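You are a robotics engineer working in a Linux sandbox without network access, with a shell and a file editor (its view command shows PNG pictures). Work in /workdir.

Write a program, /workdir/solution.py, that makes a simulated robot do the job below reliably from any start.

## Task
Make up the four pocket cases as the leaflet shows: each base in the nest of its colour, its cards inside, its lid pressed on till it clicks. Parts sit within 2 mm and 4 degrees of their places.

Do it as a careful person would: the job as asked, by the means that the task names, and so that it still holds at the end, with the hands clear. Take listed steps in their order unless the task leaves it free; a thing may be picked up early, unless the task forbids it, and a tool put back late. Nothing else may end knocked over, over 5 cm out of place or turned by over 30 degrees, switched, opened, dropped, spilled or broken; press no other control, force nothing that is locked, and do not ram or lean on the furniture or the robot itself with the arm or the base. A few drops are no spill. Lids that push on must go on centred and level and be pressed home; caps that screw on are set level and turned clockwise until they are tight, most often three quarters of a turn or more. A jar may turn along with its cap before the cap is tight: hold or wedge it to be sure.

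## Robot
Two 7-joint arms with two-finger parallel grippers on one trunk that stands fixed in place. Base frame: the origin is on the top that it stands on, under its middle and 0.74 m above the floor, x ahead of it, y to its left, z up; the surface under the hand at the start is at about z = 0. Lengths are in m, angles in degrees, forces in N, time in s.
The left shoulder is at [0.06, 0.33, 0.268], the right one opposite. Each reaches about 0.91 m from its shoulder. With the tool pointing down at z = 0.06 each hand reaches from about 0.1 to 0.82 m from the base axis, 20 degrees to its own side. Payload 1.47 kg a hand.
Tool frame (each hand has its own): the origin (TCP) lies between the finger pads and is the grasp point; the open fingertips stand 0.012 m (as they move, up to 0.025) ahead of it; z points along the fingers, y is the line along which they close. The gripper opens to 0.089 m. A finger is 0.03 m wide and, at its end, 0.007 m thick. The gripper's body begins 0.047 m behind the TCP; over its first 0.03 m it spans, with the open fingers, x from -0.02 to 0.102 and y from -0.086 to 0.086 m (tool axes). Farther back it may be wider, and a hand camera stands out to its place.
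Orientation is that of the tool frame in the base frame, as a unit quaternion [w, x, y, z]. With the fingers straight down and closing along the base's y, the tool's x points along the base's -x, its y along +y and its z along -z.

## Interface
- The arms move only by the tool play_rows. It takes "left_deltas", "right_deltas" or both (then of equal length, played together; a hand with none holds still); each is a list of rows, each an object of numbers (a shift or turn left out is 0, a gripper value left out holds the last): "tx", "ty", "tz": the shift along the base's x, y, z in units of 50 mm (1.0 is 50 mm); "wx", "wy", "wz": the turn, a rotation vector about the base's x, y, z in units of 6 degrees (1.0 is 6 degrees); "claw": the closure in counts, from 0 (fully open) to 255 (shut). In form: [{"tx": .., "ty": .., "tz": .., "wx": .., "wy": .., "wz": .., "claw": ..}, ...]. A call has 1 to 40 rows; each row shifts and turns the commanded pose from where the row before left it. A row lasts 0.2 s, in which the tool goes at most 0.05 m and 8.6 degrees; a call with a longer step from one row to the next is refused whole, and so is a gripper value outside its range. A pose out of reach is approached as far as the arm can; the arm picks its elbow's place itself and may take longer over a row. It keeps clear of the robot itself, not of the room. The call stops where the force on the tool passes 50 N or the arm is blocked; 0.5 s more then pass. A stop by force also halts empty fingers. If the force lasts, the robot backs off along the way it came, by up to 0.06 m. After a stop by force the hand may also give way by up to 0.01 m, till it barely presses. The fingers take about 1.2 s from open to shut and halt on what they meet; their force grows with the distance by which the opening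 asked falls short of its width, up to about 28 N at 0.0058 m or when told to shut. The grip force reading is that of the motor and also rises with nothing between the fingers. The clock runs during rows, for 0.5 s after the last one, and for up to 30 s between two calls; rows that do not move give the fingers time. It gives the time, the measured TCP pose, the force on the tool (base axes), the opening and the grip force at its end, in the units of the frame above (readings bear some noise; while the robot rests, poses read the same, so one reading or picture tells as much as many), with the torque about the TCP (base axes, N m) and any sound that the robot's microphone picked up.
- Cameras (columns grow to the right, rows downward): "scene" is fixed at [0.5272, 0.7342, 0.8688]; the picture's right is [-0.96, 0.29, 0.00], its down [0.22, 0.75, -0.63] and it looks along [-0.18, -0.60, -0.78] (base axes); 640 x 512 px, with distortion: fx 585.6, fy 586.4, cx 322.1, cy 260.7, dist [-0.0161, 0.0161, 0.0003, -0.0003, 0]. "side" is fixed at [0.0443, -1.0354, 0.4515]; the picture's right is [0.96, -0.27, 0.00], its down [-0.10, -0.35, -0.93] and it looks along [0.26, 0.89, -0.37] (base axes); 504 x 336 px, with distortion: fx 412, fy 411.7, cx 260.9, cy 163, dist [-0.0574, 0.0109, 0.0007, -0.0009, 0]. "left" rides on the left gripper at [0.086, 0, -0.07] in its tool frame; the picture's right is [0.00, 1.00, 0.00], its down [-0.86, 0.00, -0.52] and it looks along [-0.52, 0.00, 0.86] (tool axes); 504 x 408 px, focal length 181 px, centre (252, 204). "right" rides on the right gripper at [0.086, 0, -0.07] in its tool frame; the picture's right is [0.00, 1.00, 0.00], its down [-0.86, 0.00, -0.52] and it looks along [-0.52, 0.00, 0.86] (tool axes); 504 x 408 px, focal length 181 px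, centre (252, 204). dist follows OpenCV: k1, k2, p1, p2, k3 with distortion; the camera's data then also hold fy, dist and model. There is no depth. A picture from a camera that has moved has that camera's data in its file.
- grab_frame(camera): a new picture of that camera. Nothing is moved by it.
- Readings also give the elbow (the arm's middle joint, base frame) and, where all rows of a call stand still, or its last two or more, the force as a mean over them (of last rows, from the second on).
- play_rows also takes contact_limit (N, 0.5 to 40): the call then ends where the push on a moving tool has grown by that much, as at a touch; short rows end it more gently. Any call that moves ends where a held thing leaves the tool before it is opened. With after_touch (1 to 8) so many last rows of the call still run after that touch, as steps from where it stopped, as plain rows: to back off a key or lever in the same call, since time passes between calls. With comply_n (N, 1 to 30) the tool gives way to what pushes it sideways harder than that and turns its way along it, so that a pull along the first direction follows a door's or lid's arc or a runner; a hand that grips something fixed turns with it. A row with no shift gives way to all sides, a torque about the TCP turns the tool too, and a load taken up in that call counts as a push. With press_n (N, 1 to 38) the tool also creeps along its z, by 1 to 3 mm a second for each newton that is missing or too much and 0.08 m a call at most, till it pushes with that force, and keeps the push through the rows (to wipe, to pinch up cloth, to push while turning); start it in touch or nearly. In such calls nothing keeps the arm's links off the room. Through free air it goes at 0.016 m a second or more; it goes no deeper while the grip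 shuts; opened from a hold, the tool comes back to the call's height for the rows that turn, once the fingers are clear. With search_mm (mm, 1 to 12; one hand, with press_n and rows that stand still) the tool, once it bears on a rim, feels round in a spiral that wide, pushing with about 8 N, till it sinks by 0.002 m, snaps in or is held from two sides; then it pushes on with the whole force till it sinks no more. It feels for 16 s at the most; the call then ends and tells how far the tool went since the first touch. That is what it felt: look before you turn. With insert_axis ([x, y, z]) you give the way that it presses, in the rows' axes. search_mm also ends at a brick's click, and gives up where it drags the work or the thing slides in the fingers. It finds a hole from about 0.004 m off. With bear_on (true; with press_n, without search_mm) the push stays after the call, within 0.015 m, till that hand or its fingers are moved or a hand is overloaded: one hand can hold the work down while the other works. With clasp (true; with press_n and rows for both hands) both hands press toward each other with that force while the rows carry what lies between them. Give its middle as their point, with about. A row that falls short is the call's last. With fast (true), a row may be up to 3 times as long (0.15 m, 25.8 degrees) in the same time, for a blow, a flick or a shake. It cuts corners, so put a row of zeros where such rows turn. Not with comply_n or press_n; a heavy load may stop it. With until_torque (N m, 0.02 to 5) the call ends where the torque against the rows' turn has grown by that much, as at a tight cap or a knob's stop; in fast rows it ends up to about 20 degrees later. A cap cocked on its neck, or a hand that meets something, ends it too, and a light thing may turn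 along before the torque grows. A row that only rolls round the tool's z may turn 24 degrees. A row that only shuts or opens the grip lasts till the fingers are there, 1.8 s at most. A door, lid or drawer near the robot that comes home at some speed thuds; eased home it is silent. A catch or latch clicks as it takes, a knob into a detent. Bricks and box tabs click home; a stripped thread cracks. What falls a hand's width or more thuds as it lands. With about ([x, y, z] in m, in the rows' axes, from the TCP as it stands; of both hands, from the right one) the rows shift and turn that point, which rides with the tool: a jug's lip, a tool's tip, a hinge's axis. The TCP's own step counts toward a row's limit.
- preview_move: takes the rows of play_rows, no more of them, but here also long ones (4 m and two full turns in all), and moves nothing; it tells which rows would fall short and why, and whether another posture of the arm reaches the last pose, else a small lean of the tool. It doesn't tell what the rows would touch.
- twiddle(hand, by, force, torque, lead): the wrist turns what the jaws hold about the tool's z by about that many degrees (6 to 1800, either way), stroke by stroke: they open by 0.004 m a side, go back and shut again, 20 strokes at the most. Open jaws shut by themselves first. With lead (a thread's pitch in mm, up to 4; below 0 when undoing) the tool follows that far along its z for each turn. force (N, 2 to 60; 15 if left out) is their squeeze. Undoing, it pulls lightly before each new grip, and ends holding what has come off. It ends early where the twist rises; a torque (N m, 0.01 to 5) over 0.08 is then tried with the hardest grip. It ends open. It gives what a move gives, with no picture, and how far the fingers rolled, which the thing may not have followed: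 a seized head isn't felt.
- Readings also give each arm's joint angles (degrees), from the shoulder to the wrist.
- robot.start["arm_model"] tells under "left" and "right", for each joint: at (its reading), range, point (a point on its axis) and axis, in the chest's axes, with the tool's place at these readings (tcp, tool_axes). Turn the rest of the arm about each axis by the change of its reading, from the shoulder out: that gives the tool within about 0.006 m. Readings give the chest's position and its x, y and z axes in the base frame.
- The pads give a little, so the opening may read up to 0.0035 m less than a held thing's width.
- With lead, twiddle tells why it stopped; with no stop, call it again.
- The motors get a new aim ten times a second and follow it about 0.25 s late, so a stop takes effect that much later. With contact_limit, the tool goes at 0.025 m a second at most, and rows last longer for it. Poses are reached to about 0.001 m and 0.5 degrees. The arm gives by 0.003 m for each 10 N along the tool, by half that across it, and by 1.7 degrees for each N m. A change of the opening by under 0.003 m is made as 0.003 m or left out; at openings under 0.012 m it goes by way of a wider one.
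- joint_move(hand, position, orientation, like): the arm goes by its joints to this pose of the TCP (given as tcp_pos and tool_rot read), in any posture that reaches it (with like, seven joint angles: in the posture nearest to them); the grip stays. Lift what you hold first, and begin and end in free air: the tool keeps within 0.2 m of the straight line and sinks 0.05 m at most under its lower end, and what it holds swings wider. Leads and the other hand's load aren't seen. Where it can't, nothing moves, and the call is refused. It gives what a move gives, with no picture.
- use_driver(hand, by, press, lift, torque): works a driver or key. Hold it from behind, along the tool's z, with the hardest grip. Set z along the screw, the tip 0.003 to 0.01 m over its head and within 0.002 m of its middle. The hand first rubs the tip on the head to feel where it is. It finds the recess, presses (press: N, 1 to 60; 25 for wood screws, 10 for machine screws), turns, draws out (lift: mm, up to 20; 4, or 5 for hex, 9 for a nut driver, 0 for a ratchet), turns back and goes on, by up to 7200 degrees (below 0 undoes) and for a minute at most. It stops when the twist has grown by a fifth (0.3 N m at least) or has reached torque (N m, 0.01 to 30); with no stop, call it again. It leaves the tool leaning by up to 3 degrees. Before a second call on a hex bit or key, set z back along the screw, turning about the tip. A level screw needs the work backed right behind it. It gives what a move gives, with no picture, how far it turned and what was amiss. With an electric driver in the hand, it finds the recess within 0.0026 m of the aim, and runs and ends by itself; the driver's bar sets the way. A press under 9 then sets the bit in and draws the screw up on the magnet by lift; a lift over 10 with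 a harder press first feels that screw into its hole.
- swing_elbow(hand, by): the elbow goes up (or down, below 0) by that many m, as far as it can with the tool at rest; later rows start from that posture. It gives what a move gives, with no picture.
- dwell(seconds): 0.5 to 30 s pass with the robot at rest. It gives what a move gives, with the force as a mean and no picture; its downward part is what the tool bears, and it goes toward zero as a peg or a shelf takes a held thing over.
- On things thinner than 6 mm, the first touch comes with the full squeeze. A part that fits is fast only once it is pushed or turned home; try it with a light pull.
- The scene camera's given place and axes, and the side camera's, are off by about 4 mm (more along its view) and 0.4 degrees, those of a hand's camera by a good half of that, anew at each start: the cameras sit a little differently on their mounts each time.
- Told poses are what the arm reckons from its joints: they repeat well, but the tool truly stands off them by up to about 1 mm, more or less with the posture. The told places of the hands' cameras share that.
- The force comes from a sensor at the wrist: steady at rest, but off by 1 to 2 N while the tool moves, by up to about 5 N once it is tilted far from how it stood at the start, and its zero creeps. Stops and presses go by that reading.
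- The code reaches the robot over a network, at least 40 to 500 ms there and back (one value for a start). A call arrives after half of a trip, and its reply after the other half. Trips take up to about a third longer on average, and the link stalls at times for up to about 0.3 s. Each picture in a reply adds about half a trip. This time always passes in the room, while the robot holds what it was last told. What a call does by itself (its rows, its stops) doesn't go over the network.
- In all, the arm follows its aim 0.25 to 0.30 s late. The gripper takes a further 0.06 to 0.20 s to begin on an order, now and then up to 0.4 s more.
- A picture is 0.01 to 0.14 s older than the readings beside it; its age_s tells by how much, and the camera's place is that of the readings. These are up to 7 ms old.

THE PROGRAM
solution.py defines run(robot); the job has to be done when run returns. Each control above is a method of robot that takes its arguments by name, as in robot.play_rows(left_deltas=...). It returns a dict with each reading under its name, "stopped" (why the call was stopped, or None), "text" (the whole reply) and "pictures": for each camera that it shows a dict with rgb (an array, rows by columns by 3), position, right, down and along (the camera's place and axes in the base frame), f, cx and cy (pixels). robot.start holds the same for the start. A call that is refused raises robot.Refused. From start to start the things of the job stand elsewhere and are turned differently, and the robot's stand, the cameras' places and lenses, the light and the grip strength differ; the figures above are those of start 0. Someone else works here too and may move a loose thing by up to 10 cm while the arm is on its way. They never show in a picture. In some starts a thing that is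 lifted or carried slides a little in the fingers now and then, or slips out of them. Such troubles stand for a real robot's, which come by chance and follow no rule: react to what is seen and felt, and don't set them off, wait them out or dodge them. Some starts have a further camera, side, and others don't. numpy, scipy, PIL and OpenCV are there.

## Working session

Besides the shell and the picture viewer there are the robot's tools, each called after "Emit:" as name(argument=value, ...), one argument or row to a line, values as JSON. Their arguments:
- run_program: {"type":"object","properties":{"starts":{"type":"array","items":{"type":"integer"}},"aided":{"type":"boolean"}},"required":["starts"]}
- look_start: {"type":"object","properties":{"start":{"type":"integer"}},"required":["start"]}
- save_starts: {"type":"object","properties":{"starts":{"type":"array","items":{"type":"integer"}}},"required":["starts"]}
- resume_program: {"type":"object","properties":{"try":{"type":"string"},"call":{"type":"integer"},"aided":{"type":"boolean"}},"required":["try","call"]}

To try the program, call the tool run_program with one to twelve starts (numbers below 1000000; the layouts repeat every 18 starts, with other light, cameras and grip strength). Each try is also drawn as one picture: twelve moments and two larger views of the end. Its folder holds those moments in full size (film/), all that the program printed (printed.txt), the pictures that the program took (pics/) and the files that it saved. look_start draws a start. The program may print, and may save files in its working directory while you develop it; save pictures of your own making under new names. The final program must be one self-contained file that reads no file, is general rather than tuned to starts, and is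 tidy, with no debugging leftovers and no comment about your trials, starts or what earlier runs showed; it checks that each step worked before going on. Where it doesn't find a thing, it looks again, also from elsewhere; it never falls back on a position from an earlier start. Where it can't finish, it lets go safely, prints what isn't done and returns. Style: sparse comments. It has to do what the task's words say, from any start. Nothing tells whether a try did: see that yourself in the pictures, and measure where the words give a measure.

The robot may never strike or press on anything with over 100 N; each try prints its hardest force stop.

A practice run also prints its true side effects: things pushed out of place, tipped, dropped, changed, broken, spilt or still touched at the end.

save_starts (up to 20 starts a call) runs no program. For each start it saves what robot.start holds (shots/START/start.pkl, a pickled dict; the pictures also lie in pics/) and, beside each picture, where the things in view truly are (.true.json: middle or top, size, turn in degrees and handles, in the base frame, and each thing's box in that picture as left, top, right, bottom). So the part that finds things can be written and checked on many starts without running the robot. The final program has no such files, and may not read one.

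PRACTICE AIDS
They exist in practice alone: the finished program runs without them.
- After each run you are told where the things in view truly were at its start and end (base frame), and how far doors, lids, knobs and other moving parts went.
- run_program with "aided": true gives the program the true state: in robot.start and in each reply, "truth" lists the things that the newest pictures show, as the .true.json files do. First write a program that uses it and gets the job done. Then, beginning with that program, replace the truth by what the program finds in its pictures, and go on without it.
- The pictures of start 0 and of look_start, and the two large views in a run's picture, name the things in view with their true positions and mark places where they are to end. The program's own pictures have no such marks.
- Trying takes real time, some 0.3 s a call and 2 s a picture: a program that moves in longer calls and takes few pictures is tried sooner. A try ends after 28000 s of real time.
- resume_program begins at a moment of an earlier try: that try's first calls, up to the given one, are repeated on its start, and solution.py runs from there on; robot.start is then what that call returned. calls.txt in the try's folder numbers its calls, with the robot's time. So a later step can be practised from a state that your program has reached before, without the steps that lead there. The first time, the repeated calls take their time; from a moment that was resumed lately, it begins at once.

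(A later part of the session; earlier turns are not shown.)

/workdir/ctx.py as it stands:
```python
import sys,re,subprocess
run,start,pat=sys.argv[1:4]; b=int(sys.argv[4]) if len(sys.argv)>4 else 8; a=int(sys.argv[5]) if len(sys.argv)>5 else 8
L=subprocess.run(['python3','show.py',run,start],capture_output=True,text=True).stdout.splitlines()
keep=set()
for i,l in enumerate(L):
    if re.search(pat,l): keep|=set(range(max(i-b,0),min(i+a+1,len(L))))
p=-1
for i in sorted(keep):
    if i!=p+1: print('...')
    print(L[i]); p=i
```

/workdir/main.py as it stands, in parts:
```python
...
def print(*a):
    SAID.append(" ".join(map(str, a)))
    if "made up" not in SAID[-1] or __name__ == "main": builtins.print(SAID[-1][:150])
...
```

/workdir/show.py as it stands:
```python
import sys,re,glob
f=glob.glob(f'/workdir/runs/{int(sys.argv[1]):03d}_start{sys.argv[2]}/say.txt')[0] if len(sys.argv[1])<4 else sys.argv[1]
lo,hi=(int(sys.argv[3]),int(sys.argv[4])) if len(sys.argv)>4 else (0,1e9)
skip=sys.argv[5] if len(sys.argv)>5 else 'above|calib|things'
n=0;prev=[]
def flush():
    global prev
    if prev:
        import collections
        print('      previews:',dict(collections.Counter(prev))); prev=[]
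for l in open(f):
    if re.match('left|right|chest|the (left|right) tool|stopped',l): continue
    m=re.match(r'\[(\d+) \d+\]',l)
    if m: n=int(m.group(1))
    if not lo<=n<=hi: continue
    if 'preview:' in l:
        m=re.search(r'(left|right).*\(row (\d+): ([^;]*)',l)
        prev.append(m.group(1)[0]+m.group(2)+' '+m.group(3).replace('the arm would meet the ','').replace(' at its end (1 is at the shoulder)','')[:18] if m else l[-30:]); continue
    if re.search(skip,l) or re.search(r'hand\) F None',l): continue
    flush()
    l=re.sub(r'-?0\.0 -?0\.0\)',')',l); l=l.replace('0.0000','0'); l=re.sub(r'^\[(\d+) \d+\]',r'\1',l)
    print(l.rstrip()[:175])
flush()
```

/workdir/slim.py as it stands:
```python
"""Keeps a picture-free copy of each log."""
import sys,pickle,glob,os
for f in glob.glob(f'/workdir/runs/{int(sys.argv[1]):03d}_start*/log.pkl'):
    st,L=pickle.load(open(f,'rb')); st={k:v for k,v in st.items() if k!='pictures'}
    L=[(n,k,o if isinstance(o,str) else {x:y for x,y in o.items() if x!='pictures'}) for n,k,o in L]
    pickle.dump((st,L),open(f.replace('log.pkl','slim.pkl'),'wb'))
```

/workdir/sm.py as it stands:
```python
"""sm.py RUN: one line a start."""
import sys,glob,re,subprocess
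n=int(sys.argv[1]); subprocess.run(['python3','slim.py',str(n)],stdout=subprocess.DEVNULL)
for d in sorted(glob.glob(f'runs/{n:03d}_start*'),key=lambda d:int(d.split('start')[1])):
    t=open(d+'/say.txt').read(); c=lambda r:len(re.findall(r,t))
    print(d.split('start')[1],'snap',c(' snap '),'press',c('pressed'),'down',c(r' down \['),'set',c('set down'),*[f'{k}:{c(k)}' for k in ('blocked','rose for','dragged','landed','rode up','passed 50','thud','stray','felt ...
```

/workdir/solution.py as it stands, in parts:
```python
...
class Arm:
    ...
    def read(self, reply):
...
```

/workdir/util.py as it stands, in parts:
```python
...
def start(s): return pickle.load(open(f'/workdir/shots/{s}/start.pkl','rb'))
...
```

```bash
cd /workdir && sed -n 1000,1350p solution.py
```

```text
                    self.things.remove(thing)
        self.things = [thing for thing in self.things if thing in self.best(thing.colour) or thing.seen_in is view]
        spots = from_vector(np.c_[self.ground * (1, 1, 0), np.zeros((len(self.ground), 3))])
        self.unseen &= (visible(spots) < 0.9) | (distance(self.ground) > 0.55)


# ---------------------------------------------------------------- the job

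Grip = namedtuple("Grip", "cost plain pose held width rights", defaults=(False,))
Way = namedtuple("Way", "cost arm grip opening turn", defaults=(None,))


def grips(shape):
    """Ways to take a part: the hand's pose on it, its pose in the shut hand, and the width to straddle."""
    found = []
    for flip, shift, twist, (lean, rise) in itertools.product(
            (0, 180), (0, -11, 11, -22, 22, -33, 33), (0, -10, 10, -20, 20),
            ((0, 0), (-15, 0), (15, 0), (30, 0), (45, 0), (0, 3.5), (0, 8), (0, 12))):
        lowest = (shape.tip if lean == 0 or shape is BASE else 0.004) + rise * MM
        tip = lowest + 0.015 * abs(np.sin(lean * DEG))
        pose, square = (frame(shift * MM, 0, tip, yaw, lean) @ frame(z=fingertip(shape.grip))
                        for yaw in (flip + twist, flip))
        width = shape.size[1] / np.cos(twist * DEG) + 0.03 * abs(np.tan(twist * DEG))
        cost = (shift / 11) ** 2 + abs(lean) / 5 + abs(twist) / 2 + 30 * rise * MM / shape.size[2] / 4
        if lowest < shape.size[2] - (0.007 if twist else 0.0035):
            found.append(Grip(cost, lean == twist == rise == 0 and abs(shift) < 12, pose, np.linalg.inv(square), width))
    return found


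def righting_grips(shape, lie):
    """Grips for a part that lies the wrong way. Their held pose is where it comes to lie when it has been
    stood on an edge, leaning past its balance, and let go."""
    length, width, height = shape.size
    found = []
    if lie == ON_SIDE:
        for grip, side in itertools.product(grips(SIDEWAYS[shape]), (-1, 1)):
            fall = frame(0, side * height / 2, roll=side * 40) @ frame(0, side * width / 2)
            found += [grip._replace(held=grip.held @ fall, rights=True)] * grip.plain
    else:
        for flip in (0, 180):
            pose = frame(yaw=flip) @ frame(length / 2 - 0.014, 0, 0.0165, pitch=55) @ frame(z=fingertip(width))
            edge = frame(yaw=flip) @ frame(-length / 2, 0, height, pitch=120 if shape is LID else 113)
            found.append(Grip(0, False, pose, relative(pose, edge @ frame(-length / 2, yaw=180 + flip)), width, True))
    return found


def has_room(hand, opening, boxes, gap):
    points = transform(hand, hand_points(opening))
    tall = [box for box in boxes if box.size[2] > 0.06]
    return clearance(points, boxes) > gap and clearance(points, tall) > gap + 0.004


def colour_of(shape, case):
    return CARDS[case] if shape is PACK else case


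ORDER = (BASE, PACK, LID)
GRIPS = {shape: grips(shape) for shape in ORDER}
RIGHTING_GRIPS = {(shape, lie): righting_grips(shape, lie) for shape in ORDER for lie in (ON_SIDE, UPSIDE_DOWN)}
PROBES = np.vstack([[(0, 0, 0)], circle(1.2 * MM, 0, 6)[[0, 3, 1, 4, 2, 5]], circle(2.4 * MM, 0, 8)])


class Job:
    def __init__(self, robot):
        self.robot = robot
        self.arms = [Arm(robot, side) for side in SHOULDERS]
        self.bench = None
        self.active = None
        self.shut = set()
        self.doubt = None  # shape, colour and rough place of a part that needs a closer look
        self.places, self.awkward, self.missed, self.troubled = {}, [], [], set()
        self.caution, self.deadline = dict.fromkeys(self.arms, 0), np.inf

    # ------------------------------------------------------------ getting about

    def rest(self, arm, start):
        """A pose aside, far enough out that the arm's elbow doesn't lean toward the other arm."""
        twist = np.clip(arm.stance(start)[3], 30, 330)
        rests = arm.poses([(arm.outward * bearing, distance, 0.15, twist, 0, 0)
                           for bearing in (78, 55, 35, 15, -5) for distance in (0.42, 0.35, 0.28)])
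        gaps = clearance(transform(rests, arm.points()), self.bench.tall())
        return rests[np.argmax(np.minimum(gaps, 0.04))]

    def park(self, arm):
        arm.travel(self.rest(arm, arm.aim), self.bench.in_the_way())

    def use(self, arm):
        """Gives the arm the bench to itself."""
        if arm is not self.active:
            self.park(self.other(arm))
            self.active = arm

    def other(self, arm):
        return self.arms[1 - self.arms.index(arm)]

    def go(self, arm, pose, opening=None):
        """Travels there if the arm can and has a way back, and tells whether it did."""
        self.use(arm)
        boxes = self.bench.in_the_way()
        path, back = (arm.route(*ends, arm.points(), boxes) for ends in ((arm.aim, pose), (pose, self.rest(arm, pose))))
        if path is None or back is None or not arm.allows(path):
            return False
        try:
            arm.travel(pose, boxes, opening)
        except FellShort:
            return False
        return True

    # ------------------------------------------------------------ looking

    def look(self, arm, view=None):
        view = view or arm.view()
        other = self.other(arm)
        covers = [transform(other.pose, other.points())]
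        if arm.load:
            covers.append(transform(view.hand @ arm.load.pose, corners(arm.load.shape.size)))
        if view.camera[2, 2] < -0.5:
            self.bench.observe(view, covers)
        return view

    def find_bench(self):
        views = [arm.view(self.robot.start) for arm in self.arms]
        lookouts = [(arm, twist) for twist in (120, 240, 60, 300) for arm in self.arms]
        while True:
            jig = find_jig(views)
            leaflet = None if jig is None else find_leaflet(views, jig)
            if leaflet is not None:
                break
            if not lookouts:
                raise Trouble("the jig and the leaflet weren't found")
            arm, twist = lookouts.pop(0)
            arm.travel(arm.poses([(-15 * arm.outward, 0.25, 0.36, twist, 0, 0)])[0], ROBOT_BOXES)
            views.append(arm.view())
        self.bench = Bench(jig, leaflet)
        for arm, view in zip(self.arms, views):
            arm.jig = jig
            self.look(arm, view)

    def calibrate(self, arm):
        """Looks at the jig from several sides, to learn how the camera sits on the hand."""
        way = self.bench.jig[:2, 3] - arm.shoulder
        bearing, distance = np.degrees(np.arctan2(way[1], way[0])), min(np.linalg.norm(way), 0.58)
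        twists = [65, 180, 295, 240, 120]
        if arm.stance(arm.aim)[3] > 180:
            twists = [360 - twist for twist in twists]
        for twist in twists:
            pose = arm.poses([(bearing, distance, 0.16, twist, 0, 0)])[0] @ frame(-0.015)
            if len(arm.sightings) < 3 and self.go(arm, pose, FULL_OPENING):
                view = arm.view()
                fit = fit_jig(view, arm.jig)
                if fit.support > 0.5:
                    arm.sightings.append((view.told, relative(view.camera, fit.pose), fit.information))
                    arm.jig, arm.mount = calibrate(arm.sightings, arm.jig, arm.mount)
                    view.camera = view.told @ from_vector(arm.mount)
                self.look(arm, view)
        if len(arm.sightings) < 2:
            raise Trouble(f"the {arm.side} camera couldn't get a view of the jig")
        self.bench.jig = arm.jig

    def trip(self, arm, pose):
        """Roughly how much trouble it is for the arm to get there."""
        change = np.abs(arm.stance(pose) - arm.stance(arm.aim))
        return change @ (1 / 150, 2, 0, 1 / 200, 0, 0) + (arm is not self.active)

    def inspect(self, place, count):
        """Close views of a place on the bench, from sides that differ, and the arms that took them."""
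        tall, takers, views = self.bench.tall(), [], []
        poses = np.array([frame(*place, z, yaw) @ frame(x, y) for z in (0.12, 0.2) for yaw in range(0, 360, 30)
                          for x, y in ((-0.02, 0.08), (-0.02, -0.08), (-0.03, 0), (0.07, 0))])
        sights = np.linspace(transform(poses, CAMERA_PLACE[None])[:, 0], (*place, 0.03), 8, axis=1)
        clear = (clearance(transform(poses, hand_points(FULL_OPENING)), tall) > 0.02) & (clearance(sights, tall) > 0)
        lookouts = [(arm, pose, sight[0]) for arm in self.arms for pose, sight in zip(poses[clear], sights[clear])
                    if arm.strain(pose) < np.inf]

        def cost(index):
            arm, pose, eye = lookouts[index]
            sameness = sum(max(0.14 - np.linalg.norm((eye - view.camera[:3, 3])[:2]), 0) for view in views)
            return 2 * self.trip(arm, pose) + arm.strain(pose) / 2 + 20 * pose[2, 3] + 50 * sameness

        for _ in range(count + 8):
            if lookouts and len(views) < count:
                arm, pose, _ = lookouts.pop(min(range(len(lookouts)), key=cost))
                if self.go(arm, pose, FULL_OPENING):
                    views.append(arm.view())
                    takers.append(arm)
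        return takers, views

    def track_down(self, shape, colour, place):
        """Looks closely for a part round that place; it may lie askew on the jig or on other parts."""
        bench = self.bench
        takers, views = self.inspect(place, 3)
        bench.forget(colour, place)
        spots = grid(*(np.arange(-0.14, 0.141, 0.01) + middle for middle in place), [0.025])
        alike = [thing.box for thing in bench.things if thing.colour == colour and thing.weight > 1]
        spots = spots[clearance(spots[:, None] * (1, 1, 0), alike + bench.tall()) > 0.005]
        upright, sideways = (find_stray(views, spots, model, colour) for model in (shape, SIDEWAYS[shape]))
        lie, pose = (ON_SIDE, sideways.pose) if sideways.score > upright.score + 0.1 else (ASKEW, upright.pose)
        if pose is not None:
            bench.forget(colour, pose[:2, 3])
            foot = transform(pose, part_points(shape)) * (1, 1, 0)
            if lie == ON_SIDE or clearance(foot, bench.around()) < 0.001 or pose[2, 3] > 0.004 or tilt(pose) > 9:
                bench.note(shape, colour, pose, lie)
        for arm, view in zip(takers, views):
            self.look(arm, view)

    def search(self, found, centre):
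        """Looks over the table, from the centre outward, until found() or nothing is left to see."""
        bench = self.bench
        stances = [(bearing, distance, 0.24, twist, 0, 0) for bearing in range(-100, 101, 25)
                   for distance in (0.28, 0.42, 0.55) for twist in range(45, 316, 45)]
        lookouts = []
        for arm in self.arms:
            poses = arm.poses(stances)
            poses = poses[(clearance(transform(poses, arm.points()), bench.tall()) > 0.03)
                          & (poses[:, 1, 3] * arm.outward > -0.1)]
            x, y, _ = np.moveaxis(transform(np.linalg.inv(poses), bench.ground), -1, 0)
            in_view = (x > -0.12) & (x < 0.22) & (np.abs(y) < 0.26 + 0.4 * x) & ((x < 0.07) | (np.abs(y) > 0.2))
            lookouts += zip(itertools.repeat(arm), poses, in_view)
        likely = np.exp(-np.linalg.norm(bench.ground[:, :2] - centre, axis=1) / 0.2)

        def worth(index):
            arm, pose, in_view = lookouts[index]
            return np.sum(likely[in_view & bench.unseen]) / (1.5 + self.trip(arm, pose))

        for _ in range(24):
            if found() or not lookouts:
                break
            best = max(range(len(lookouts)), key=worth)
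            if worth(best) == 0:
                break
            arm, pose, in_view = lookouts.pop(best)
            if self.go(arm, pose):
                self.look(arm)
                likely[in_view] *= 0.3

    def locate(self, shape, colour):
        bench = self.bench
        last = self.places.get((shape, colour), bench.jig[:2, 3])
        for afresh in (False, True):
            if bench.find(shape, colour) is None:
                bench.unseen |= afresh
                self.search(lambda: bench.find(shape, colour), last)
            for place in last + circle(0.13, 0, 5)[:, :2] if afresh else (last, bench.jig[:2, 3]):
                if bench.find(shape, colour) is None:
                    self.track_down(shape, colour, place)
        thing = bench.find(shape, colour)
        if thing is None:
            raise Hopeless("it wasn't found")
        self.places[shape, colour] = thing.pose[:2, 3]
        return thing

    # ------------------------------------------------------------ planning

    def seat(self, arm, shape, case, turn):
        return arm.jig @ frame(*NESTS[case], shape.seat, turn)

    def hover(self, shape, seated):
        """The hand's pose over its seated one, from which the part clears what is in the nest."""
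        below = PACK.seat + PACK.size[2] if shape is LID else shape.entry
        return raised(seated, below + 0.012 - shape.seat)

    def takes(self, pose, grips, boxes):
        """The ways in which a part at this pose can be taken."""
        near = [box for box in boxes if clearance(pose[None, :3, 3] * (1, 1, 0), [box]) < 0.3] + [TABLE_TOP]
        for grip in grips:
            hand = pose @ grip.pose
            strains = {arm: arm.strain(hand) for arm in self.arms}
            if min(strains.values()) < np.inf and has_room(hand, grip.width, near, 0.001):
                for play in (0.016, 0.01, 0.006):
                    if has_room(hand, grip.width + play, near, 0.0025):
                        yield from (Way(grip.cost + (0.016 - play) * 250 + strain, arm, grip, grip.width + play)
                                    for arm, strain in strains.items() if strain < np.inf)
                        break

    def direct_ways(self, pose, shape, case, boxes):
        """The ways to bring a part from this pose straight to its seat."""
        for way in self.takes(pose, [grip for grip in GRIPS[shape] if grip.plain], boxes):
            arm, hand = way.arm, pose @ way.grip.pose
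            for turn in (0,) if shape is PACK else (0, 180):
                seated = self.seat(arm, shape, case, turn) @ way.grip.pose
                if arm.strain(seated) < np.inf and has_room(seated, shape.grip + 0.012, self.bench.tall(), 0.004):
                    swing = abs(arm.stance(seated)[3] - arm.stance(hand)[3])
                    yield way._replace(cost=way.cost + arm.strain(seated) / 2 + swing / 200, turn=turn)

    def free_spots(self, arm, load, near, boxes, case=None, limit=np.inf):
        """Hand poses, well apart, that set the load down on clear table, from where it can go to its case."""
        shape, shunned = load.shape, list(self.awkward)
        spots = self.bench.ground[clearance(self.bench.ground[:, None] * (1, 1, 0), boxes) > 0.05]
        vectors = grid(range(len(spots)), [0], np.arange(0, 360, 30) * DEG)
        vectors = np.c_[spots[vectors[:, 0].astype(int), :2], np.zeros((len(vectors), 3)), vectors[:, 2]]
        turns = np.abs(wrap(vectors[:, 5] / DEG - heading(near)))
        order = np.argsort(np.linalg.norm(vectors[:, :2] - near[:2, 3], axis=1) + turns / 1500)
        outline, fingers = part_points(shape), hand_points(min(shape.grip + 0.03, FULL_OPENING))
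        for pose in from_vector(vectors[order]):
            hand = pose @ np.linalg.inv(load.pose)
            if any(apart(pose, other) < 0.05 for other in shunned) or arm.strain(hand) > min(limit, 3):
                continue
            points = np.vstack([transform(pose, outline), transform(hand, fingers)])
            onward = (self.direct_ways(pose, shape, case, boxes) if load.lie == FLAT
                      else self.takes(pose, RIGHTING_GRIPS[shape, load.lie], boxes))
            if (self.bench.on_table(points[:len(outline)]) and clearance(points, boxes) > 0.015
                    and (case is None or any(way.cost < limit for way in onward))):
                shunned.append(pose)
                yield hand

    def plan(self, thing, shape, case):
        """How to take the part next: for its seat, or to set it down where it can be taken for that."""
        pose, boxes = thing.fits[shape].pose, self.bench.around(thing)

        def cost(way):
            arm, hand = way.arm, pose @ way.grip.pose
            trip = abs(arm.stance(hand)[3] - arm.stance(arm.aim)[3]) / 150
            is_there = arm is self.active and self.is_over(arm, hand)
            misses = sum(np.abs((hand - other) * (0, 0, 0.05, 1)).max() < 0.006 for other in self.missed)
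            purpose = 5 * (way.turn is None) - 10 * way.grip.rights
            setbacks = 3 * misses + 100 * self.caution[arm]
            return way.cost + purpose + trip + (arm is not self.active) - 2 * is_there + setbacks

        caution = dict(self.caution)
        grips = RIGHTING_GRIPS.get((shape, thing.lie), []) + GRIPS[shape] * (thing.lie != ON_SIDE)
        ways = list(self.takes(pose, grips, boxes))
        if thing.lie == FLAT and not self.bench.on_jig(pose, shape):
            ways += self.direct_ways(pose, shape, case, boxes)
        ways.sort(key=cost)
        ways = (way for way in ways if way.arm.strain(pose @ way.grip.pose, caution[way.arm]) < np.inf)
        for way in itertools.islice(ways, 24):
            load = Load(shape, thing.colour, way.grip.held)
            if way.turn is None:
                ends = itertools.islice(self.free_spots(way.arm, load, pose, boxes), 2)
            else:
                ends = [self.seat(way.arm, shape, case, way.turn) @ way.grip.pose]
            if any(self.works(way, load, pose, end) for end in ends):
                return way
            caution[way.arm] += 0.005
        return None

    def works(self, way, load, pose, end):
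        """Whether the arm can go and take the load from that pose, and carry it till the hand is at the end pose."""
        arm, hand, boxes = way.arm, pose @ way.grip.pose, self.bench.in_the_way()
        self.use(arm)
        paths = [arm.route(arm.aim, raised(hand, LOOK_HEIGHT), arm.points(way.opening), boxes), hand[None],
                 arm.route(hand, raised(end, 0.024), arm.points(load.shape.grip, load), boxes), end[None]]
        return all(path is not None for path in paths) and arm.allows(*paths)

    @staticmethod
    def is_over(arm, hand):
        return apart(hand, arm.aim) < 0.02 and np.linalg.norm(to_vector(relative(hand, arm.aim))[3:]) < 12 * DEG

    # ------------------------------------------------------------ handling

    def approach(self, shape, colour, case):
```

```bash
cd /workdir && sed -n 1350,1680p solution.py
```

```text
    def approach(self, shape, colour, case):
        """Brings a hand over the part, until a look from there agrees with the plan."""
        way = view = None
        for looks in range(6):
            if self.active.clock > self.deadline:
                raise Hopeless("it is taking too long")
            thing = self.locate(shape, colour)
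            pose = thing.fits[shape].pose
            self.doubt = shape, colour, pose[:2, 3]
            if way and (thing.stray or thing.seen_in is view and (way.turn is not None or looks > 1)):
                hand = pose @ way.grip.pose
                if (self.is_over(way.arm, hand) and has_room(hand, way.opening, self.bench.around(thing), 0.0012)
                        and (way.arm.strain(hand) < 1 or way.arm.allows(hand[None]))):
                    return thing, way, hand
            way = self.plan(thing, shape, case)
            if way is None:
                if thing.weight > 2 and thing.lie in (FLAT, ASKEW):
                    self.drag(thing, shape)
                raise Trouble("neither hand can take it as it lies")
            way.arm.travel(raised(pose @ way.grip.pose, LOOK_HEIGHT), self.bench.in_the_way(), way.opening)
            view = self.look(way.arm)
            if thing not in self.bench.things:
                self.missed.append(pose @ way.grip.pose)
        raise Trouble("it couldn't be approached")

    def drag(self, thing, shape):
        """Slides a part that is hemmed in to where it can be taken, with the shut fingers pressed on it."""
        pose, boxes = thing.fits[shape].pose, self.bench.around(thing)
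        outline = transform(pose, part_points(shape))
        least = min(clearance(outline, boxes), 0.003) - 0.003
        plain = [grip for grip in GRIPS[shape] if grip.plain]
        height = 0.0045 if shape is BASE else shape.size[2]
        options = []
        for shift in np.vstack([circle(length, 0, 16) for length in (0.025, 0.05, 0.08, 0.12)]):
            swept = outline + np.linspace(0, shift, 9)[:, None]
            gaps = clearance(swept, boxes)
            if gaps.min() > least and self.bench.on_table(swept[-1]):
                ease = min((way.cost for way in self.takes(frame(*shift) @ pose, plain, boxes)), default=30)
                options.append((ease + 30 * np.linalg.norm(shift) - 200 * min(gaps[-1], 0.03), shift))
        hands = [frame(*transform(pose, np.array([(along, 0, height)]))[0], heading(pose) + yaw, lean)
                 @ frame(z=fingertip(0) + 0.015 * np.tan(lean * DEG))
                 for lean in (0, 25) for along in (0, -0.022, 0.022) for yaw in (0, 180, 90, 270)]
        tries = ((arm, hand, frame(*shift) @ hand) for _, shift in sorted(options, key=lambda option: option[0])[:4]
                 for hand in hands for arm in self.arms)
        tries = ((arm, *ends) for arm, *ends in tries
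                 if all(arm.strain(end) < 6 and has_room(end, 0, boxes, 0.002) for end in ends))
        for arm, start, end in itertools.islice(tries, 8):
            if self.go(arm, raised(start, LOOK_HEIGHT), 0) and arm.allows(np.array([start, end])):
                arm.set_opening(0)
                arm.move(raised(start, 0.01))
                arm.lower(start[2, 3] - 0.01, 3, 0.003)
                arm.play(arm.rows_along([end @ relative(start, arm.aim)], 0.008) + [{}], press_n=6)
                arm.aim = arm.pose
                self.bench.things.remove(thing)
                self.doubt = shape, thing.colour, (end @ relative(start, pose))[:2, 3]
                arm.rise(LOOK_HEIGHT)
                return

    def is_upside_down(self, arm, thing, shape):
        """A pack shows it by its face. The others are felt with shut fingers: a base is hollow, a lid is not."""
        if shape is PACK:
            return is_blank(thing.seen_in, thing.pose)
        start, opening = arm.aim, arm.opening
        arm.set_opening(0)
        arm.move(frame(*thing.pose[:2, 3], 0.032 + fingertip(0), heading(start)))
        arm.lower(0.009 + fingertip(0), 3, 0.003)
        height = arm.pose[2, 3] - fingertip(0)
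        arm.rise(0.032 - height)
        arm.move(start, opening)
        return 0.013 < height < 0.021 if shape is BASE else height < 0.013

    def grasp(self, arm, hand, opening, top, least):
        """Goes down round a part whose top is at that height, and shuts the fingers on at least that width."""
        if abs(arm.opening - opening) > 0.003:
            arm.set_opening(opening)
        arm.move(drawn_up(hand, top + 0.004 - transform(hand, hand_points(opening))[:, 2].min()))
        touched = arm.lower(hand[2, 3], 4, 0.004, [hand])
        if touched or arm.pose[2, 3] > hand[2, 3] + 0.002:
            arm.aim = arm.pose
            raise Trouble("the fingers met something") if touched else FellShort("the arm didn't get down to it")
        arm.set_opening(0)
        for _ in range(2):
            if arm.opening > least and arm.pose[2, 3] > hand[2, 3] + 0.002:  # the fingers rode up as it turned
                arm.set_opening(arm.opening + 0.008)
                arm.set_opening(0)
        if arm.opening < least:
            raise Trouble("the fingers didn't shut on it")

    def take(self, shape, colour, case):
        """Takes the part up, and tells the turn with which it goes to its seat: None if it has to be taken anew."""
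        thing, way, hand = self.approach(shape, colour, case)
        if way.turn is not None and (shape, colour) in self.troubled and self.is_upside_down(way.arm, thing, shape):
            thing.lie = UPSIDE_DOWN
            thing, way, hand = self.approach(shape, colour, case)
        _, arm, grip, opening, turn = way
        least = min(grip.width, shape.grip) - 0.01
        try:
            self.grasp(arm, hand, opening, box_corners(thing.box)[:, 2].max(), least)
            load = Load(shape, colour, grip.held, arm.opening, hand, FLAT if grip.rights or thing.stray else thing.lie)
            if turn is not None and abs(arm.opening - shape.grip) < 0.002:
                load = self.measure(arm, load)
            elif turn is not None and shape is BASE and arm.opening > shape.grip and thing.lid_evidence < 30:
                thing.lid_evidence, self.doubt = max(thing.lid_evidence, 0) + 30, None
                raise Trouble("it is as wide as a lid")
            else:
                self.awkward.append(thing.pose)
                turn = None
        except Trouble:
            self.missed.append(hand)
            self.release(arm, 0.012 if arm.opening > least else opening)
            raise
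        arm.load, self.doubt = load, None
        self.bench.things.remove(thing)
        return turn

    def measure(self, arm, load):
        """The load with its pose in the fingers as a picture shows it, while it still stands on the table."""
        view = arm.view()
        expected = view.hand @ load.pose
        expected = frame(*expected[:2, 3], 0, heading(expected))
        fit = fit_part([view], expected, load.shape, load.colour, slack(1.5, 0.5, 0.3, 0.1, 0.1, 0.5))
        if fit.score < 0.25:
            raise Trouble("it isn't where it was seen")
        return load._replace(pose=relative(view.hand, fit.pose), view=view, support=fit.support)

    def release(self, arm, widen=0.012):
        """Opens the fingers a little and draws the hand straight up."""
        arm.load = None
        arm.set_opening(min(arm.opening + widen, FULL_OPENING))
        arm.rise(LOOK_HEIGHT)
        arm.straighten()

    def set_down(self, arm, case):
        """Puts the load on clear table, or else back where it was taken."""
        load, droop = arm.load, 0.015
        spots = (itertools.islice(self.free_spots(arm, load, arm.pose @ load.pose, self.bench.around(), *aim), 4)
                 for aim in ((case, 1.5), (case, 3), (case, 6), ()))
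        for spot in itertools.chain(itertools.chain.from_iterable(spots), [load.origin]):
            if not (spot is load.origin and self.is_over(arm, spot) or self.go(arm, raised(spot, LOOK_HEIGHT))):
                continue
            self.look(arm)
            points = transform(spot, arm.points(load.shape.grip + 0.012))
            if spot is not load.origin and clearance(points, self.bench.around()) < 0.004:
                continue
            arm.lower(spot[2, 3] - 0.008, 3, 0.003)
            if arm.pose[2, 3] < spot[2, 3] + droop:
                pose = spot @ load.pose
                self.bench.note(load.shape, load.colour, pose, ASKEW if tilt(pose) > 1 else load.lie)
                self.release(arm)
                self.look(arm)
                return
            droop = arm.pose[2, 3] - spot[2, 3] + 0.003  # as early a touch elsewhere means that it hangs askew
            arm.move(raised(spot, LOOK_HEIGHT))
        raise Trouble("there is no clear place to put it down")

    def line_up(self, arm, case, turn):
        """The hand's pose that seats the load, from one picture of both the load and the jig.
        The load has to show there just as it did when it was taken."""
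        load, shape, view = arm.load, arm.load.shape, arm.view()
        load.view.camera = view.camera
        pose = fit_part([load.view, view], view.hand @ load.pose, shape, load.colour,
                        slack(2, 0.3, 0.3, 0.1, 0.2, 0.3), 200).pose
        supports = [fit_edges([seen], pose, lambda eye: part_edges(shape, eye), slack(0.2, 0.2, 0.2, 0.1, 0.1, 0.1),
                              (1.25, 1)).support for seen in (load.view, view)]
        covers = [transform(pose, corners(shape.size)), *map(box_corners, self.bench.case_boxes())]
        jig = fit_edges([view], arm.jig, jig_edges, slack(1.5, 1.5, 0.7, 0.15, 0.15, 0.3), (3, 2, 1.5), covers).pose
        if min(supports) < min(0.6 * max(load.support, *supports), 0.5):
            as_taken, as_slid = (fit_part([view], pose, shape, load.colour, spread).score
                                 for spread in (slack(0.2, 0.2, 0.2, 0.1, 0.1, 0.1), slack(5, 0.3, 2, 0.1, 4, 0.3)))
            if min(supports) < 0.25 or as_taken < max(as_slid - 0.07, 0.5):
                raise Trouble("it has shifted in the fingers")
        arm.load = load._replace(pose=relative(view.hand, pose))
        seat = frame(*jig[:2, 3], 0, heading(jig)) @ relative(arm.jig, self.seat(arm, shape, case, turn))
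        return seat @ np.linalg.inv(arm.load.pose)

    def put_in(self, arm, case, turn):
        shape = arm.load.shape
        seated = self.seat(arm, shape, case, turn) @ np.linalg.inv(arm.load.pose)
        arm.travel(self.hover(shape, seated), self.bench.in_the_way())
        seated = self.line_up(arm, case, turn)
        hover = self.hover(shape, seated)
        arm.move(hover)
        lift = []
        for offset in PROBES:
            above = [raised(seated @ frame(*offset), pose[2, 3] - seated[2, 3]) for pose in lift]
            arm.lower(seated[2, 3] - 0.003, 3.5, 0.002, lift + above)
            if arm.pose[2, 3] < seated[2, 3] + shape.proud:
                break
            lift = [raised(arm.aim, max(hover[2, 3] - 0.01 - arm.aim[2, 3], 0.002))]
        else:
            arm.move(raised(lift[0], 0.01))
            raise Jammed("it didn't go in")
        self.bench.cases[case].append(shape)
        self.release(arm)
        self.look(arm)

    def count_lid(self, case):
        """Counts the lid as put on if it has come to lie squarely on its case."""
        lid = self.bench.find(LID, case)
        if lid:
            off = relative(self.seat(self.active, LID, case, 0), lid.pose)
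            if np.linalg.norm(off[:3, 3]) < 0.005 and tilt(off) < 4 and abs(wrap(heading(off), 180)) < 4:
                self.bench.things.remove(lid)
                self.bench.cases[case].append(LID)

    def press(self, case):
        """Presses on the lid's top with the shut fingers till it clicks. A lid that stays high is taken off."""
        tops = [(arm, raised(self.seat(arm, LID, case, turn), LID.size[2] + fingertip(0)))
                for arm in self.arms for turn in (0, 180)]
        for arm, top in sorted(tops, key=lambda entry: self.trip(*entry)):
            if self.is_over(arm, top) or self.go(arm, raised(top, LOOK_HEIGHT)):
                break
        else:
            raise FellShort("neither hand can get over it")
        arm.set_opening(0)
        heights = []
        for along, force in ((0, 32), (0, 38), (0.022, 32), (-0.022, 32)):
            arm.move(top @ frame(along, 0, 0.008))
            arm.lower(top[2, 3] - 0.02, force, 0.002)
            heights.append(arm.pose[2, 3] - top[2, 3])
            arm.move(top @ frame(along, 0, 0.025))
            clicked = heights[-1] < 0.004 and (arm.clicks or self.other(arm).clicks)
            if clicked:
                break
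        arm.clicks = self.other(arm).clicks = 0
        if not clicked and max(heights) > 0.0018:
            self.bench.cases[case].remove(LID)
            self.track_down(LID, case, top[:2, 3])
            self.take(LID, case, case)
            raise Jammed("it didn't click")
        self.shut.add(case)

    def recover(self, case=None):
        """Empties the hand, and takes a closer look at a part that has given trouble."""
        arm, load = self.active, self.active.load
        if arm.holds():
            self.set_down(arm, case)
        elif load:
            way_back = (load.origin - arm.pose)[:2, 3]
            place = (arm.pose @ load.pose)[:2, 3] + way_back * 0.05 / max(np.linalg.norm(way_back), 0.1)
            self.doubt, self.places[load.shape, load.colour] = (load.shape, load.colour, place), place
            self.release(arm)
        if self.doubt:
            self.track_down(*self.doubt)
            self.doubt = None

    def add(self, case):
        """Puts the case's next part in, and tells whether that worked. Where a part keeps jamming, the one
        under it is put in anew."""
        parts, jams = self.bench.cases[case], 0
        wanted = min(len(parts) + 1, len(ORDER))
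        self.caution, self.missed, self.deadline = dict.fromkeys(self.arms, 0), [], self.active.clock + PATIENCE
        for _ in range(12):
            shape = ORDER[min(len(parts), wanted - 1)]
            try:
                self.recover(case)
                if shape is LID:
                    self.count_lid(case)
                if jams >= 2 and 0 < len(parts) < wanted:
                    jams, shape = 0, parts.pop()
                    self.doubt = shape, colour_of(shape, case), self.seat(self.active, shape, case, 0)[:2, 3]
                elif len(parts) < wanted:
                    turn = self.take(shape, colour_of(shape, case), case)
                    if turn is not None:
                        self.put_in(self.active, case, turn)
                if len(parts) == wanted:
                    if shape is LID:
                        self.press(case)
                    return True
            except Trouble as trouble:
                print(f"{COLOUR_NAMES[colour_of(shape, case)]} {shape.name}: {trouble}")
                self.troubled.add((shape, colour_of(shape, case)))
                jams += isinstance(trouble, Jammed)
                self.caution[self.active] += 0.02 * isinstance(trouble, FellShort)
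                if isinstance(trouble, Hopeless):
                    break
        self.let_go()
        return False

    def let_go(self):
        """Empties the hand: on clear table if it can, or else on whatever is under it."""
        for _ in range(2):
            try:
                return self.recover()
            except Trouble as trouble:
                print(f"While letting go: {trouble}")
        if self.active.holds():
            self.active.lower(0.02, 3, 0.003)
            self.release(self.active)

    def perform(self):
        self.find_bench()
        for arm in self.arms:
            arm.straighten()
            self.calibrate(arm)
        self.search(self.bench.all_found, self.bench.jig[:2, 3])
        failures = dict.fromkeys(NESTS, 0)

        def rank(case):
            stage = min(len(self.bench.cases[case]), len(ORDER) - 1)
            thing = self.bench.find(ORDER[stage], colour_of(ORDER[stage], case))
            return failures[case], stage, np.linalg.norm(thing.pose[:2, 3] - self.active.shoulder) if thing else np.inf

        while waiting := [case for case in NESTS if case not in self.shut and failures[case] < 2]:
            case = min(waiting, key=rank)
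            failures[case] += not self.add(case)

    def finish(self):
        if self.bench and self.active:
            self.let_go()
            self.park(self.active)

    def report(self):
        for case in NESTS:
            inside = self.bench.cases[case] if self.bench else []
            missing = [shape.name for shape in ORDER if shape not in inside]
            state = "is made up" if case in self.shut else "has its lid on, but not pressed home"
            print(f"The {COLOUR_NAMES[case]} case {'still lacks its ' + ', '.join(missing) if missing else state}.")


def run(robot):
    job = Job(robot)
    for step in (job.perform, job.finish):
        try:
            step()
        except Trouble as trouble:
            print(f"Stopped: {trouble}")
    job.report()
```

```bash
cd /workdir && python3 sm.py 033 2>&1 | cut -c1-220; for s in 878647 876419 772758; do echo "== $s"; python3 ctx.py 033 $s "didn't go in" 22 14 | cut -c1-170; done
```

```text
37802 snap 4 press 4 down 12 set 1 rose for:1 lookout:2 made 0
304932 snap 4 press 4 down 12 set 1 lookout:1 made 0
426542 snap 4 press 4 down 12 set 3 rose for:1 lookout:2 made 0
552873 snap 4 press 4 down 12 set 2 lookout:1 made 0
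628849 snap 4 press 4 down 19 set 2 lookout:1 made 0
738407 snap 4 press 4 down 12 set 5 rose for:1 rode up:2 lookout:2 made 0
772758 snap 4 press 4 down 27 set 3 stray:1 felt:1 print:1 lookout:17 made 0
818098 snap 4 press 4 down 18 set 3 stray:5 felt:3 print:4 lookout:1 made 0
876419 snap 4 press 4 down 27 set 7 stray:2 felt:2 print:2 made 0
878647 snap 4 press 4 down 27 set 2 felt:1 lookout:3 made 0
918958 snap 4 press 4 down 12 set 1 print:1 made 0
941649 snap 4 press 4 down 14 set 2 rose for:2 lookout:4 made 0
== 878647
...
73   in hand 0.0548 (0.3 0.0 -0.0 | 0.1 0.1 -0.1) sup 0.85 sc 0.70
75   hover jig (-0.3 0.1 -0.1 | -0.0 ) part (-0.0 -0.0 -0.0 | -0.0 ) [0.86 0.7 ]
77   down [0. 0.] (-0.6 0.0 -0.7 | 0.2 0.0 0.1)
80 == base black
81 plan right (0.6124 -0.3289 -0.0002 | 150.9 ) grip (0.0 0.0 29.3 | 0.0 ) 0.075 turn 180 ev -3.0 w 1.3 [  0.11   0.55 150.76]
87   in hand 0.0548 (0.2 0.0 -0.3 | 0.0 ) sup 0.60 sc 0.64
89   hover jig (-0.3 0.1 -0.2 | -0.1 ) part (0.1 -0.0 -0.3 | -0.0 0.1 0.0) [0.71 0.65]
91   down [0. 0.] (-1.0 0.4 2.8 | 0.3 )
92   down [1.2 0. ] (0.1 0.4 2.6 | 0.2 0.1 0.0)
93   down [-1.2  0. ] (-1.1 0.3 3.1 | 0.3 )
94   down [0.6 1. ] (0.7 1.4 3.7 | 0.3 0.1 0.2)
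95   down [-0.6 -1. ] (-1.2 -0.7 3.1 | 0.2 0.1 0.2)
96   down [-0.6  1. ] (-0.8 0.7 3.0 | 0.2 )
97   down [ 0.6 -1. ] (-0.5 -0.5 2.0 | 0.0 0.2 0.1)
98   down [2.4 0. ] (2.1 0.7 3.7 | 0.0 0.2 0.1)
99   down [1.7 1.7] (0.7 1.5 3.8 | 0.2 0.2 0.1)
100   down [0.  2.4] (-0.5 2.9 3.7 | 0.2 0.2 0.1)
101   down [-1.7  1.7] (-2.4 1.7 3.8 | 0.2 0.2 0.1)
102   down [-2.4  0. ] (-3.5 -0.2 3.5 | 0.2 0.3 0.1)
103   down [-1.7 -1.7] (-2.7 -1.3 3.5 | 0.2 0.3 0.1)
104   down [-0.  -2.4] (-1.0 -2.9 3.6 | 0.2 0.2 0.2)
105   down [ 1.7 -1.7] (1.7 -1.7 3.8 | 0.2 0.2 0.2)
black base: it didn't go in
106 == base black
110   set down (0.3303 -0.3900 -0.0002 | -119.9 0.0 0.1)
114 plan right (0.3300 -0.3895 -0.0002 | -120.2 ) grip (0.0 0.0 29.3 | 0.0 ) 0.075 turn 180 ev -6.5 w 3.8 [-12.42   0.28 252.2 ]
119   felt 0.0083
126   in hand 0.0548 (0.5 0.1 0.0 | 0.2 0.1 -0.0) sup 0.73 sc 0.60
128   hover jig (-0.0 0.3 -0.3 | -0.0 ) part (0.0 0.0 -0.1 | 0.1 ) [0.75 0.59]
130   down [0. 0.] (-0.5 0.6 -0.9 | -0.1 0.0 -0.1)
133 == card pack green
134 plan right (0.3716 -0.5013 0 | -43.7 ) grip (0.0 0.0 37.1 | 180.0 ) 0.066 turn 0 ev 0.0 w 2.8 [-28.79   0.36 165.13]
142   in hand 0.0500 (-1.0 -0.0 -0.3 | 0.1 0.0 0.2) sup 0.89 sc 0.75
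144   hover jig (-0.2 -0.1 -0.0 | 0.0 ) part (0.1 0.1 0.0 | 0.1 -0.1 0.0) [0.9  0.87]
146   down [0. 0.] (-0.0 0.2 -0.0 | 0.0 0.1 -0.2)
149 == card pack black
150 plan right (0.1802 0.0224 0 | 66.1 ) grip (0.0 0.0 37.1 | 180.0 ) 0.066 turn 0 ev 0.0 w 2.6 [ 71.16   0.37 174.91]
== 876419
...
31 plan left (0.1006 -0.1790 0 | 42.8 ) grip (5.6 -0.0 32.4 | 180.0 -15.0 0.0) 0.075 turn None ev -0.5 w 1.3 [-78.77   0.47 301.55]
36 plan left (0.0989 -0.1807 -0.0001 | 43.0 ) grip (5.6 -0.0 32.4 | 180.0 -15.0 0.0) 0.075 turn None ev -6.0 w 4.3 [-79.03   0.47 302.  ]
42 == base blue
46   set down (0.1497 -0.1205 0.0003 | 30.1 0.2 0.0)
53 plan right (0.1498 -0.1221 -0.0001 | 30.1 ) grip (0.0 0.0 29.3 | 0.0 ) 0.075 turn 180 ev -4.8 w 3.1 [ 66.65   0.23 323.49]
62   in hand 0.0549 (0.2 0.1 -0.3 | -0.0 0.1 0.2) sup 0.66 sc 0.71
64   hover jig (-0.3 -0.1 -0.5 | 0.0 ) part (0.0 0.1 0.0 | 0.0 ) [0.68 0.46]
66   down [0. 0.] (-0.5 0.0 4.9 | -0.2 0.2 -0.0)
67   down [1.2 0. ] (-0.0 0.0 4.7 | -0.1 -0.1 -0.2)
68   down [-1.2  0. ] (-1.0 0.3 4.8 | -0.1 -0.1 -0.2)
69   down [0.6 1. ] (-0.0 0.8 4.6 | -0.1 -0.1 -0.2)
70   down [-0.6 -1. ] (-1.0 -0.3 4.7 | -0.1 -0.2 -0.1)
71   down [-0.6  1. ] (-1.0 0.6 4.9 | -0.1 -0.2 -0.2)
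72   down [ 0.6 -1. ] (-0.0 -0.4 5.1 | -0.1 -0.2 -0.1)
73   down [2.4 0. ] (0.5 -0.1 6.8 | -0.1 0.3 -0.1)
74   down [1.7 1.7] (1.0 1.5 9.5 | -0.1 0.1 -0.0)
75   down [0.  2.4] (0.2 2.1 9.4 | -0.1 -0.0 -0.1)
76   down [-1.7  1.7] (-2.0 1.1 9.1 | -0.1 0.1 -0.1)
77   down [-2.4  0. ] (-3.1 0.2 9.0 | -0.1 0.2 -0.1)
78   down [-1.7 -1.7] (-2.2 -2.1 9.2 | -0.1 0.1 -0.1)
79   down [-0.  -2.4] (-0.1 -2.8 9.2 | -0.1 -0.0 -0.1)
80   down [ 1.7 -1.7] (1.1 -1.6 9.5 | -0.1 0.1 -0.1)
blue base: it didn't go in
81 == base blue
85   set down (0.2407 -0.0597 0.0054 | 180.0 )
91 plan right (0.2403 -0.0603 -0 | -179.9 ) grip (0.0 0.0 29.3 | 0.0 ) 0.075 turn 180 ev -6.3 w 3.5 [ 56.25   0.32 123.82]
96   felt 0.0086
103   in hand 0.0549 (0.3 -0.1 0.3 | -0.1 -0.2 -0.1) sup 0.73 sc 0.73
104     right stopped in row 11 (right hand): the held thing left the tool; the commanded pose is now the measured one None [ 0.4175 -0.3025  0.0618] [-0.1, -0.1, 0.2]
blue base: it slipped out of the fingers
104 == base blue
117   stray (0.3908 -0.2193 0.0124 | -179.8 -1.3 0.6) score 0.88 sup 0.58
117   side (0.3859 -0.2069 -0.0258 | -179.1 -5.3 -36.9) score 0.85 sup 0.54
118 plan right (0.3908 -0.2193 0.0124 | -179.8 -1.3 0.6) grip (0.0 0.0 29.3 | 0.0 ) 0.075 turn None ev -100.0 w 10.0 [ 18.67   0.36 161.55]
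123 == base blue
127   set down (0.2700 -0.0600 0.0004 | -179.7 -0.1 -0.1)
133 plan right (0.2701 -0.0601 0 | -179.5 ) grip (0.0 0.0 29.3 | 0.0 ) 0.075 turn 180 ev -6.8 w 3.8 [ 52.1    0.34 128.36]
== 772758
23 == base red
27 plan left (0.1464 -0.1606 -0 | -34.0 ) grip (0.0 0.0 29.3 | 180.0 ) 0.075 turn 0 ev -1.2 w 0.8 [-80.02   0.5  225.99]
36   in hand 0.0548 (-1.4 -0.3 -0.1 | 0.0 -0.0 -0.1) sup 0.50 sc 0.58
38   hover jig (-0.0 -0.3 -0.6 | -0.0 -0.1 -0.0) part (0.6 -0.0 0.1 | 0.1 ) [0.47 0.42]
40   down [0. 0.] (-0.5 0.2 1.4 | 0.3 -0.1 0.3)
41   down [1.2 0. ] (1.2 0.5 5.7 | 0.3 -0.2 0.3)
42   down [-1.2  0. ] (-1.0 0.2 1.5 | -0.2 -0.1 0.2)
43   down [0.6 1. ] (-0.0 1.6 4.7 | -0.3 0.3 0.5)
44   down [-0.6 -1. ] (-0.4 -0.3 1.7 | -0.2 -0.1 0.3)
45   down [-0.6  1. ] (-0.9 0.6 4.8 | -0.2 -0.2 0.3)
46   down [ 0.6 -1. ] (-0.2 -0.5 1.4 | -0.1 0.1 0.2)
47   down [2.4 0. ] (2.5 0.3 5.5 | -0.3 -0.3 0.2)
48   down [1.7 1.7] (1.5 2.4 5.6 | -0.3 -0.3 0.2)
49   down [0.  2.4] (-0.1 2.2 4.9 | -0.3 -0.1 0.3)
50   down [-1.7  1.7] (-1.0 1.9 5.2 | -0.2 -0.2 0.3)
51   down [-2.4  0. ] (-2.6 0.0 5.9 | -0.3 -0.1 0.2)
52   down [-1.7 -1.7] (-1.5 -1.0 5.3 | -0.3 -0.2 0.2)
53   down [-0.  -2.4] (0.6 -2.8 6.1 | -0.3 -0.1 0.2)
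54   down [ 1.7 -1.7] (1.7 -1.3 5.7 | -0.3 -0.3 0.2)
red base: it didn't go in
55 == base red
59   set down (0.2399 0.1499 0.0021 | -0.1 0.1 -0.2)
63 plan left (0.2391 0.1497 -0.0001 | 0.0 ) grip (0.0 0.0 29.3 | 180.0 ) 0.075 turn 0 ev -5.9 w 3.3 [-45.19   0.25 225.21]
68   felt 0.0087
75   in hand 0.0548 (-0.2 -0.0 -0.1 | -0.0 0.2 0.0) sup 0.71 sc 0.60
77   hover jig (0.0 -0.2 -0.6 | -0.0 -0.1 -0.0) part (0.0 0.1 -0.2 | 0.1 -0.2 -0.0) [0.79 0.64]
79   down [0. 0.] (0.1 0.3 -0.7 | -0.0 -0.2 -0.2)
82 == base blue
83 plan left (0.0966 0.1936 0.0001 | 100.9 ) grip (-16.6 0.0 32.4 | 0.0 -15.0 0.0) 0.075 turn None ev -0.1 w 0.5 [-76.49   0.22 177.36]
86 plan left (0.0870 0.1926 -0 | 104.6 ) grip (-16.6 0.0 32.4 | 0.0 -15.0 0.0) 0.075 turn None ev -1.3 w 2.3 [-77.62   0.22 182.21]
92 == base blue
96   set down (0.2098 0.1495 -0.0001 | 90.1 0.1 -0.2)
100 plan left (0.2094 0.1498 0 | 90.5 ) grip (0.0 0.0 29.3 | 0.0 ) 0.075 turn 180 ev -6.2 w 3.5 [-50.35   0.23 140.88]
107   in hand 0.0548 (-0.4 0.2 -0.4 | 0.1 ) sup 0.58 sc 0.64
```

```bash
cd /workdir && cat build.py && tail -c 120 src/a_head.py | cat -A | tail -4 && head -c 120 src/b_vision.py | cat -A | head -4
```

```text
import sys,glob,re
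def build(debug):
    s=''.join(open(f).read()+('\n' if i else '\n') for i,f in enumerate(sorted(glob.glob('/workdir/src/[a-y]_*.py')))).rstrip()+'\n'
    if debug: return s+open('/workdir/src/z_dev.py').read()
    return ''.join(l for l in s.splitlines(True) if not l.rstrip().endswith('#D'))
if __name__=='__main__': open('/workdir/solution.py','w').write(build(len(sys.argv)<2 or sys.argv[1]!='final'))
 the fingers swing on an arc."""$
    return np.sqrt(0.055 ** 2 - (0.0355 - (FULL_OPENING - opening) / 2) ** 2) - 0.030$
$
$
# ---------------------------------------------------------------- pictures$
$
class Balance:$
```

```bash
cd /workdir && python3 - <<'E'
p='src/a_head.py'
s=open(p).read().rstrip('\n')+'\n\n'
open(p,'w').write(s)
E
python3 - <<'E'
import re
for f in ['a_head','b_vision','c_arm','d_bench','e_job']:
    s=open(f'/workdir/src/{f}.py').read()
    print(f, len(s)-len(s.rstrip('\n')), len(s)-len(s.lstrip('\n')))
E
python3 build.py final; grep -n -B4 '^# ------' solution.py | head -40; grep -nE '#D|say\(|truth|open\(|pickle|time\.' solution.py; python3 -c "
import re;s=open('solution.py').read();print('triple blanks',[s[:m.start()].count(chr(10)) for m in re.finditer(r'\n\n\n\n',s)])"
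```

```text
a_head 2 0
b_vision 2 1
c_arm 1 1
d_bench 1 1
e_job 1 1
57-LOOK_HEIGHT = 0.045
58-PATIENCE = 400  # seconds spent on one part before turning to the next
59-
60-
61:# ---------------------------------------------------------------- geometry
--
128-    return np.sqrt(0.055 ** 2 - (0.0355 - (FULL_OPENING - opening) / 2) ** 2) - 0.030
129-
130-
131-
132:# ---------------------------------------------------------------- pictures
--
272-        fraction = np.clip(0.5 * (before - after) / np.minimum(before - 2 * peak + after, -1e-6), -1, 1)
273-        return steps[best] + 0.5 * fraction, weight.max(axis=1) > 2.5
274-
275-
276:# ---------------------------------------------------------------- fitting models to pictures
--
559-    return frame(x[0], x[1], yaw=x[2] / DEG), x[3:]
560-
561-
562-
563:# ---------------------------------------------------------------- arms
--
846-    def holds(self):
847-        return self.load is not None and self.opening > min(self.load.width, self.load.shape.grip) - 0.007
848-
849-
850:# ---------------------------------------------------------------- what lies where
--
1002-        spots = from_vector(np.c_[self.ground * (1, 1, 0), np.zeros((len(self.ground), 3))])
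1003-        self.unseen &= (visible(spots) < 0.9) | (distance(self.ground) > 0.55)
1004-
1005-
1006:# ---------------------------------------------------------------- the job
triple blanks [127, 558]
```

```bash
cd /workdir && python3 - <<'E'
for f in ['a_head','b_vision']:
    p=f'/workdir/src/{f}.py'
    s=open(p).read().rstrip('\n')+'\n'
    open(p,'w').write(s)
E
python3 build.py final; python3 -c "
import re;s=open('solution.py').read();print('triple blanks',[s[:m.start()].count(chr(10)) for m in re.finditer(r'\n\n\n\n',s)])
import solution"; md5sum solution.py; cp solution.py /tmp/final_a.py; cp -r src /tmp/src_v27
```

```text
triple blanks []
4be6e45a085fc392d8b963793876e1f9  solution.py
```

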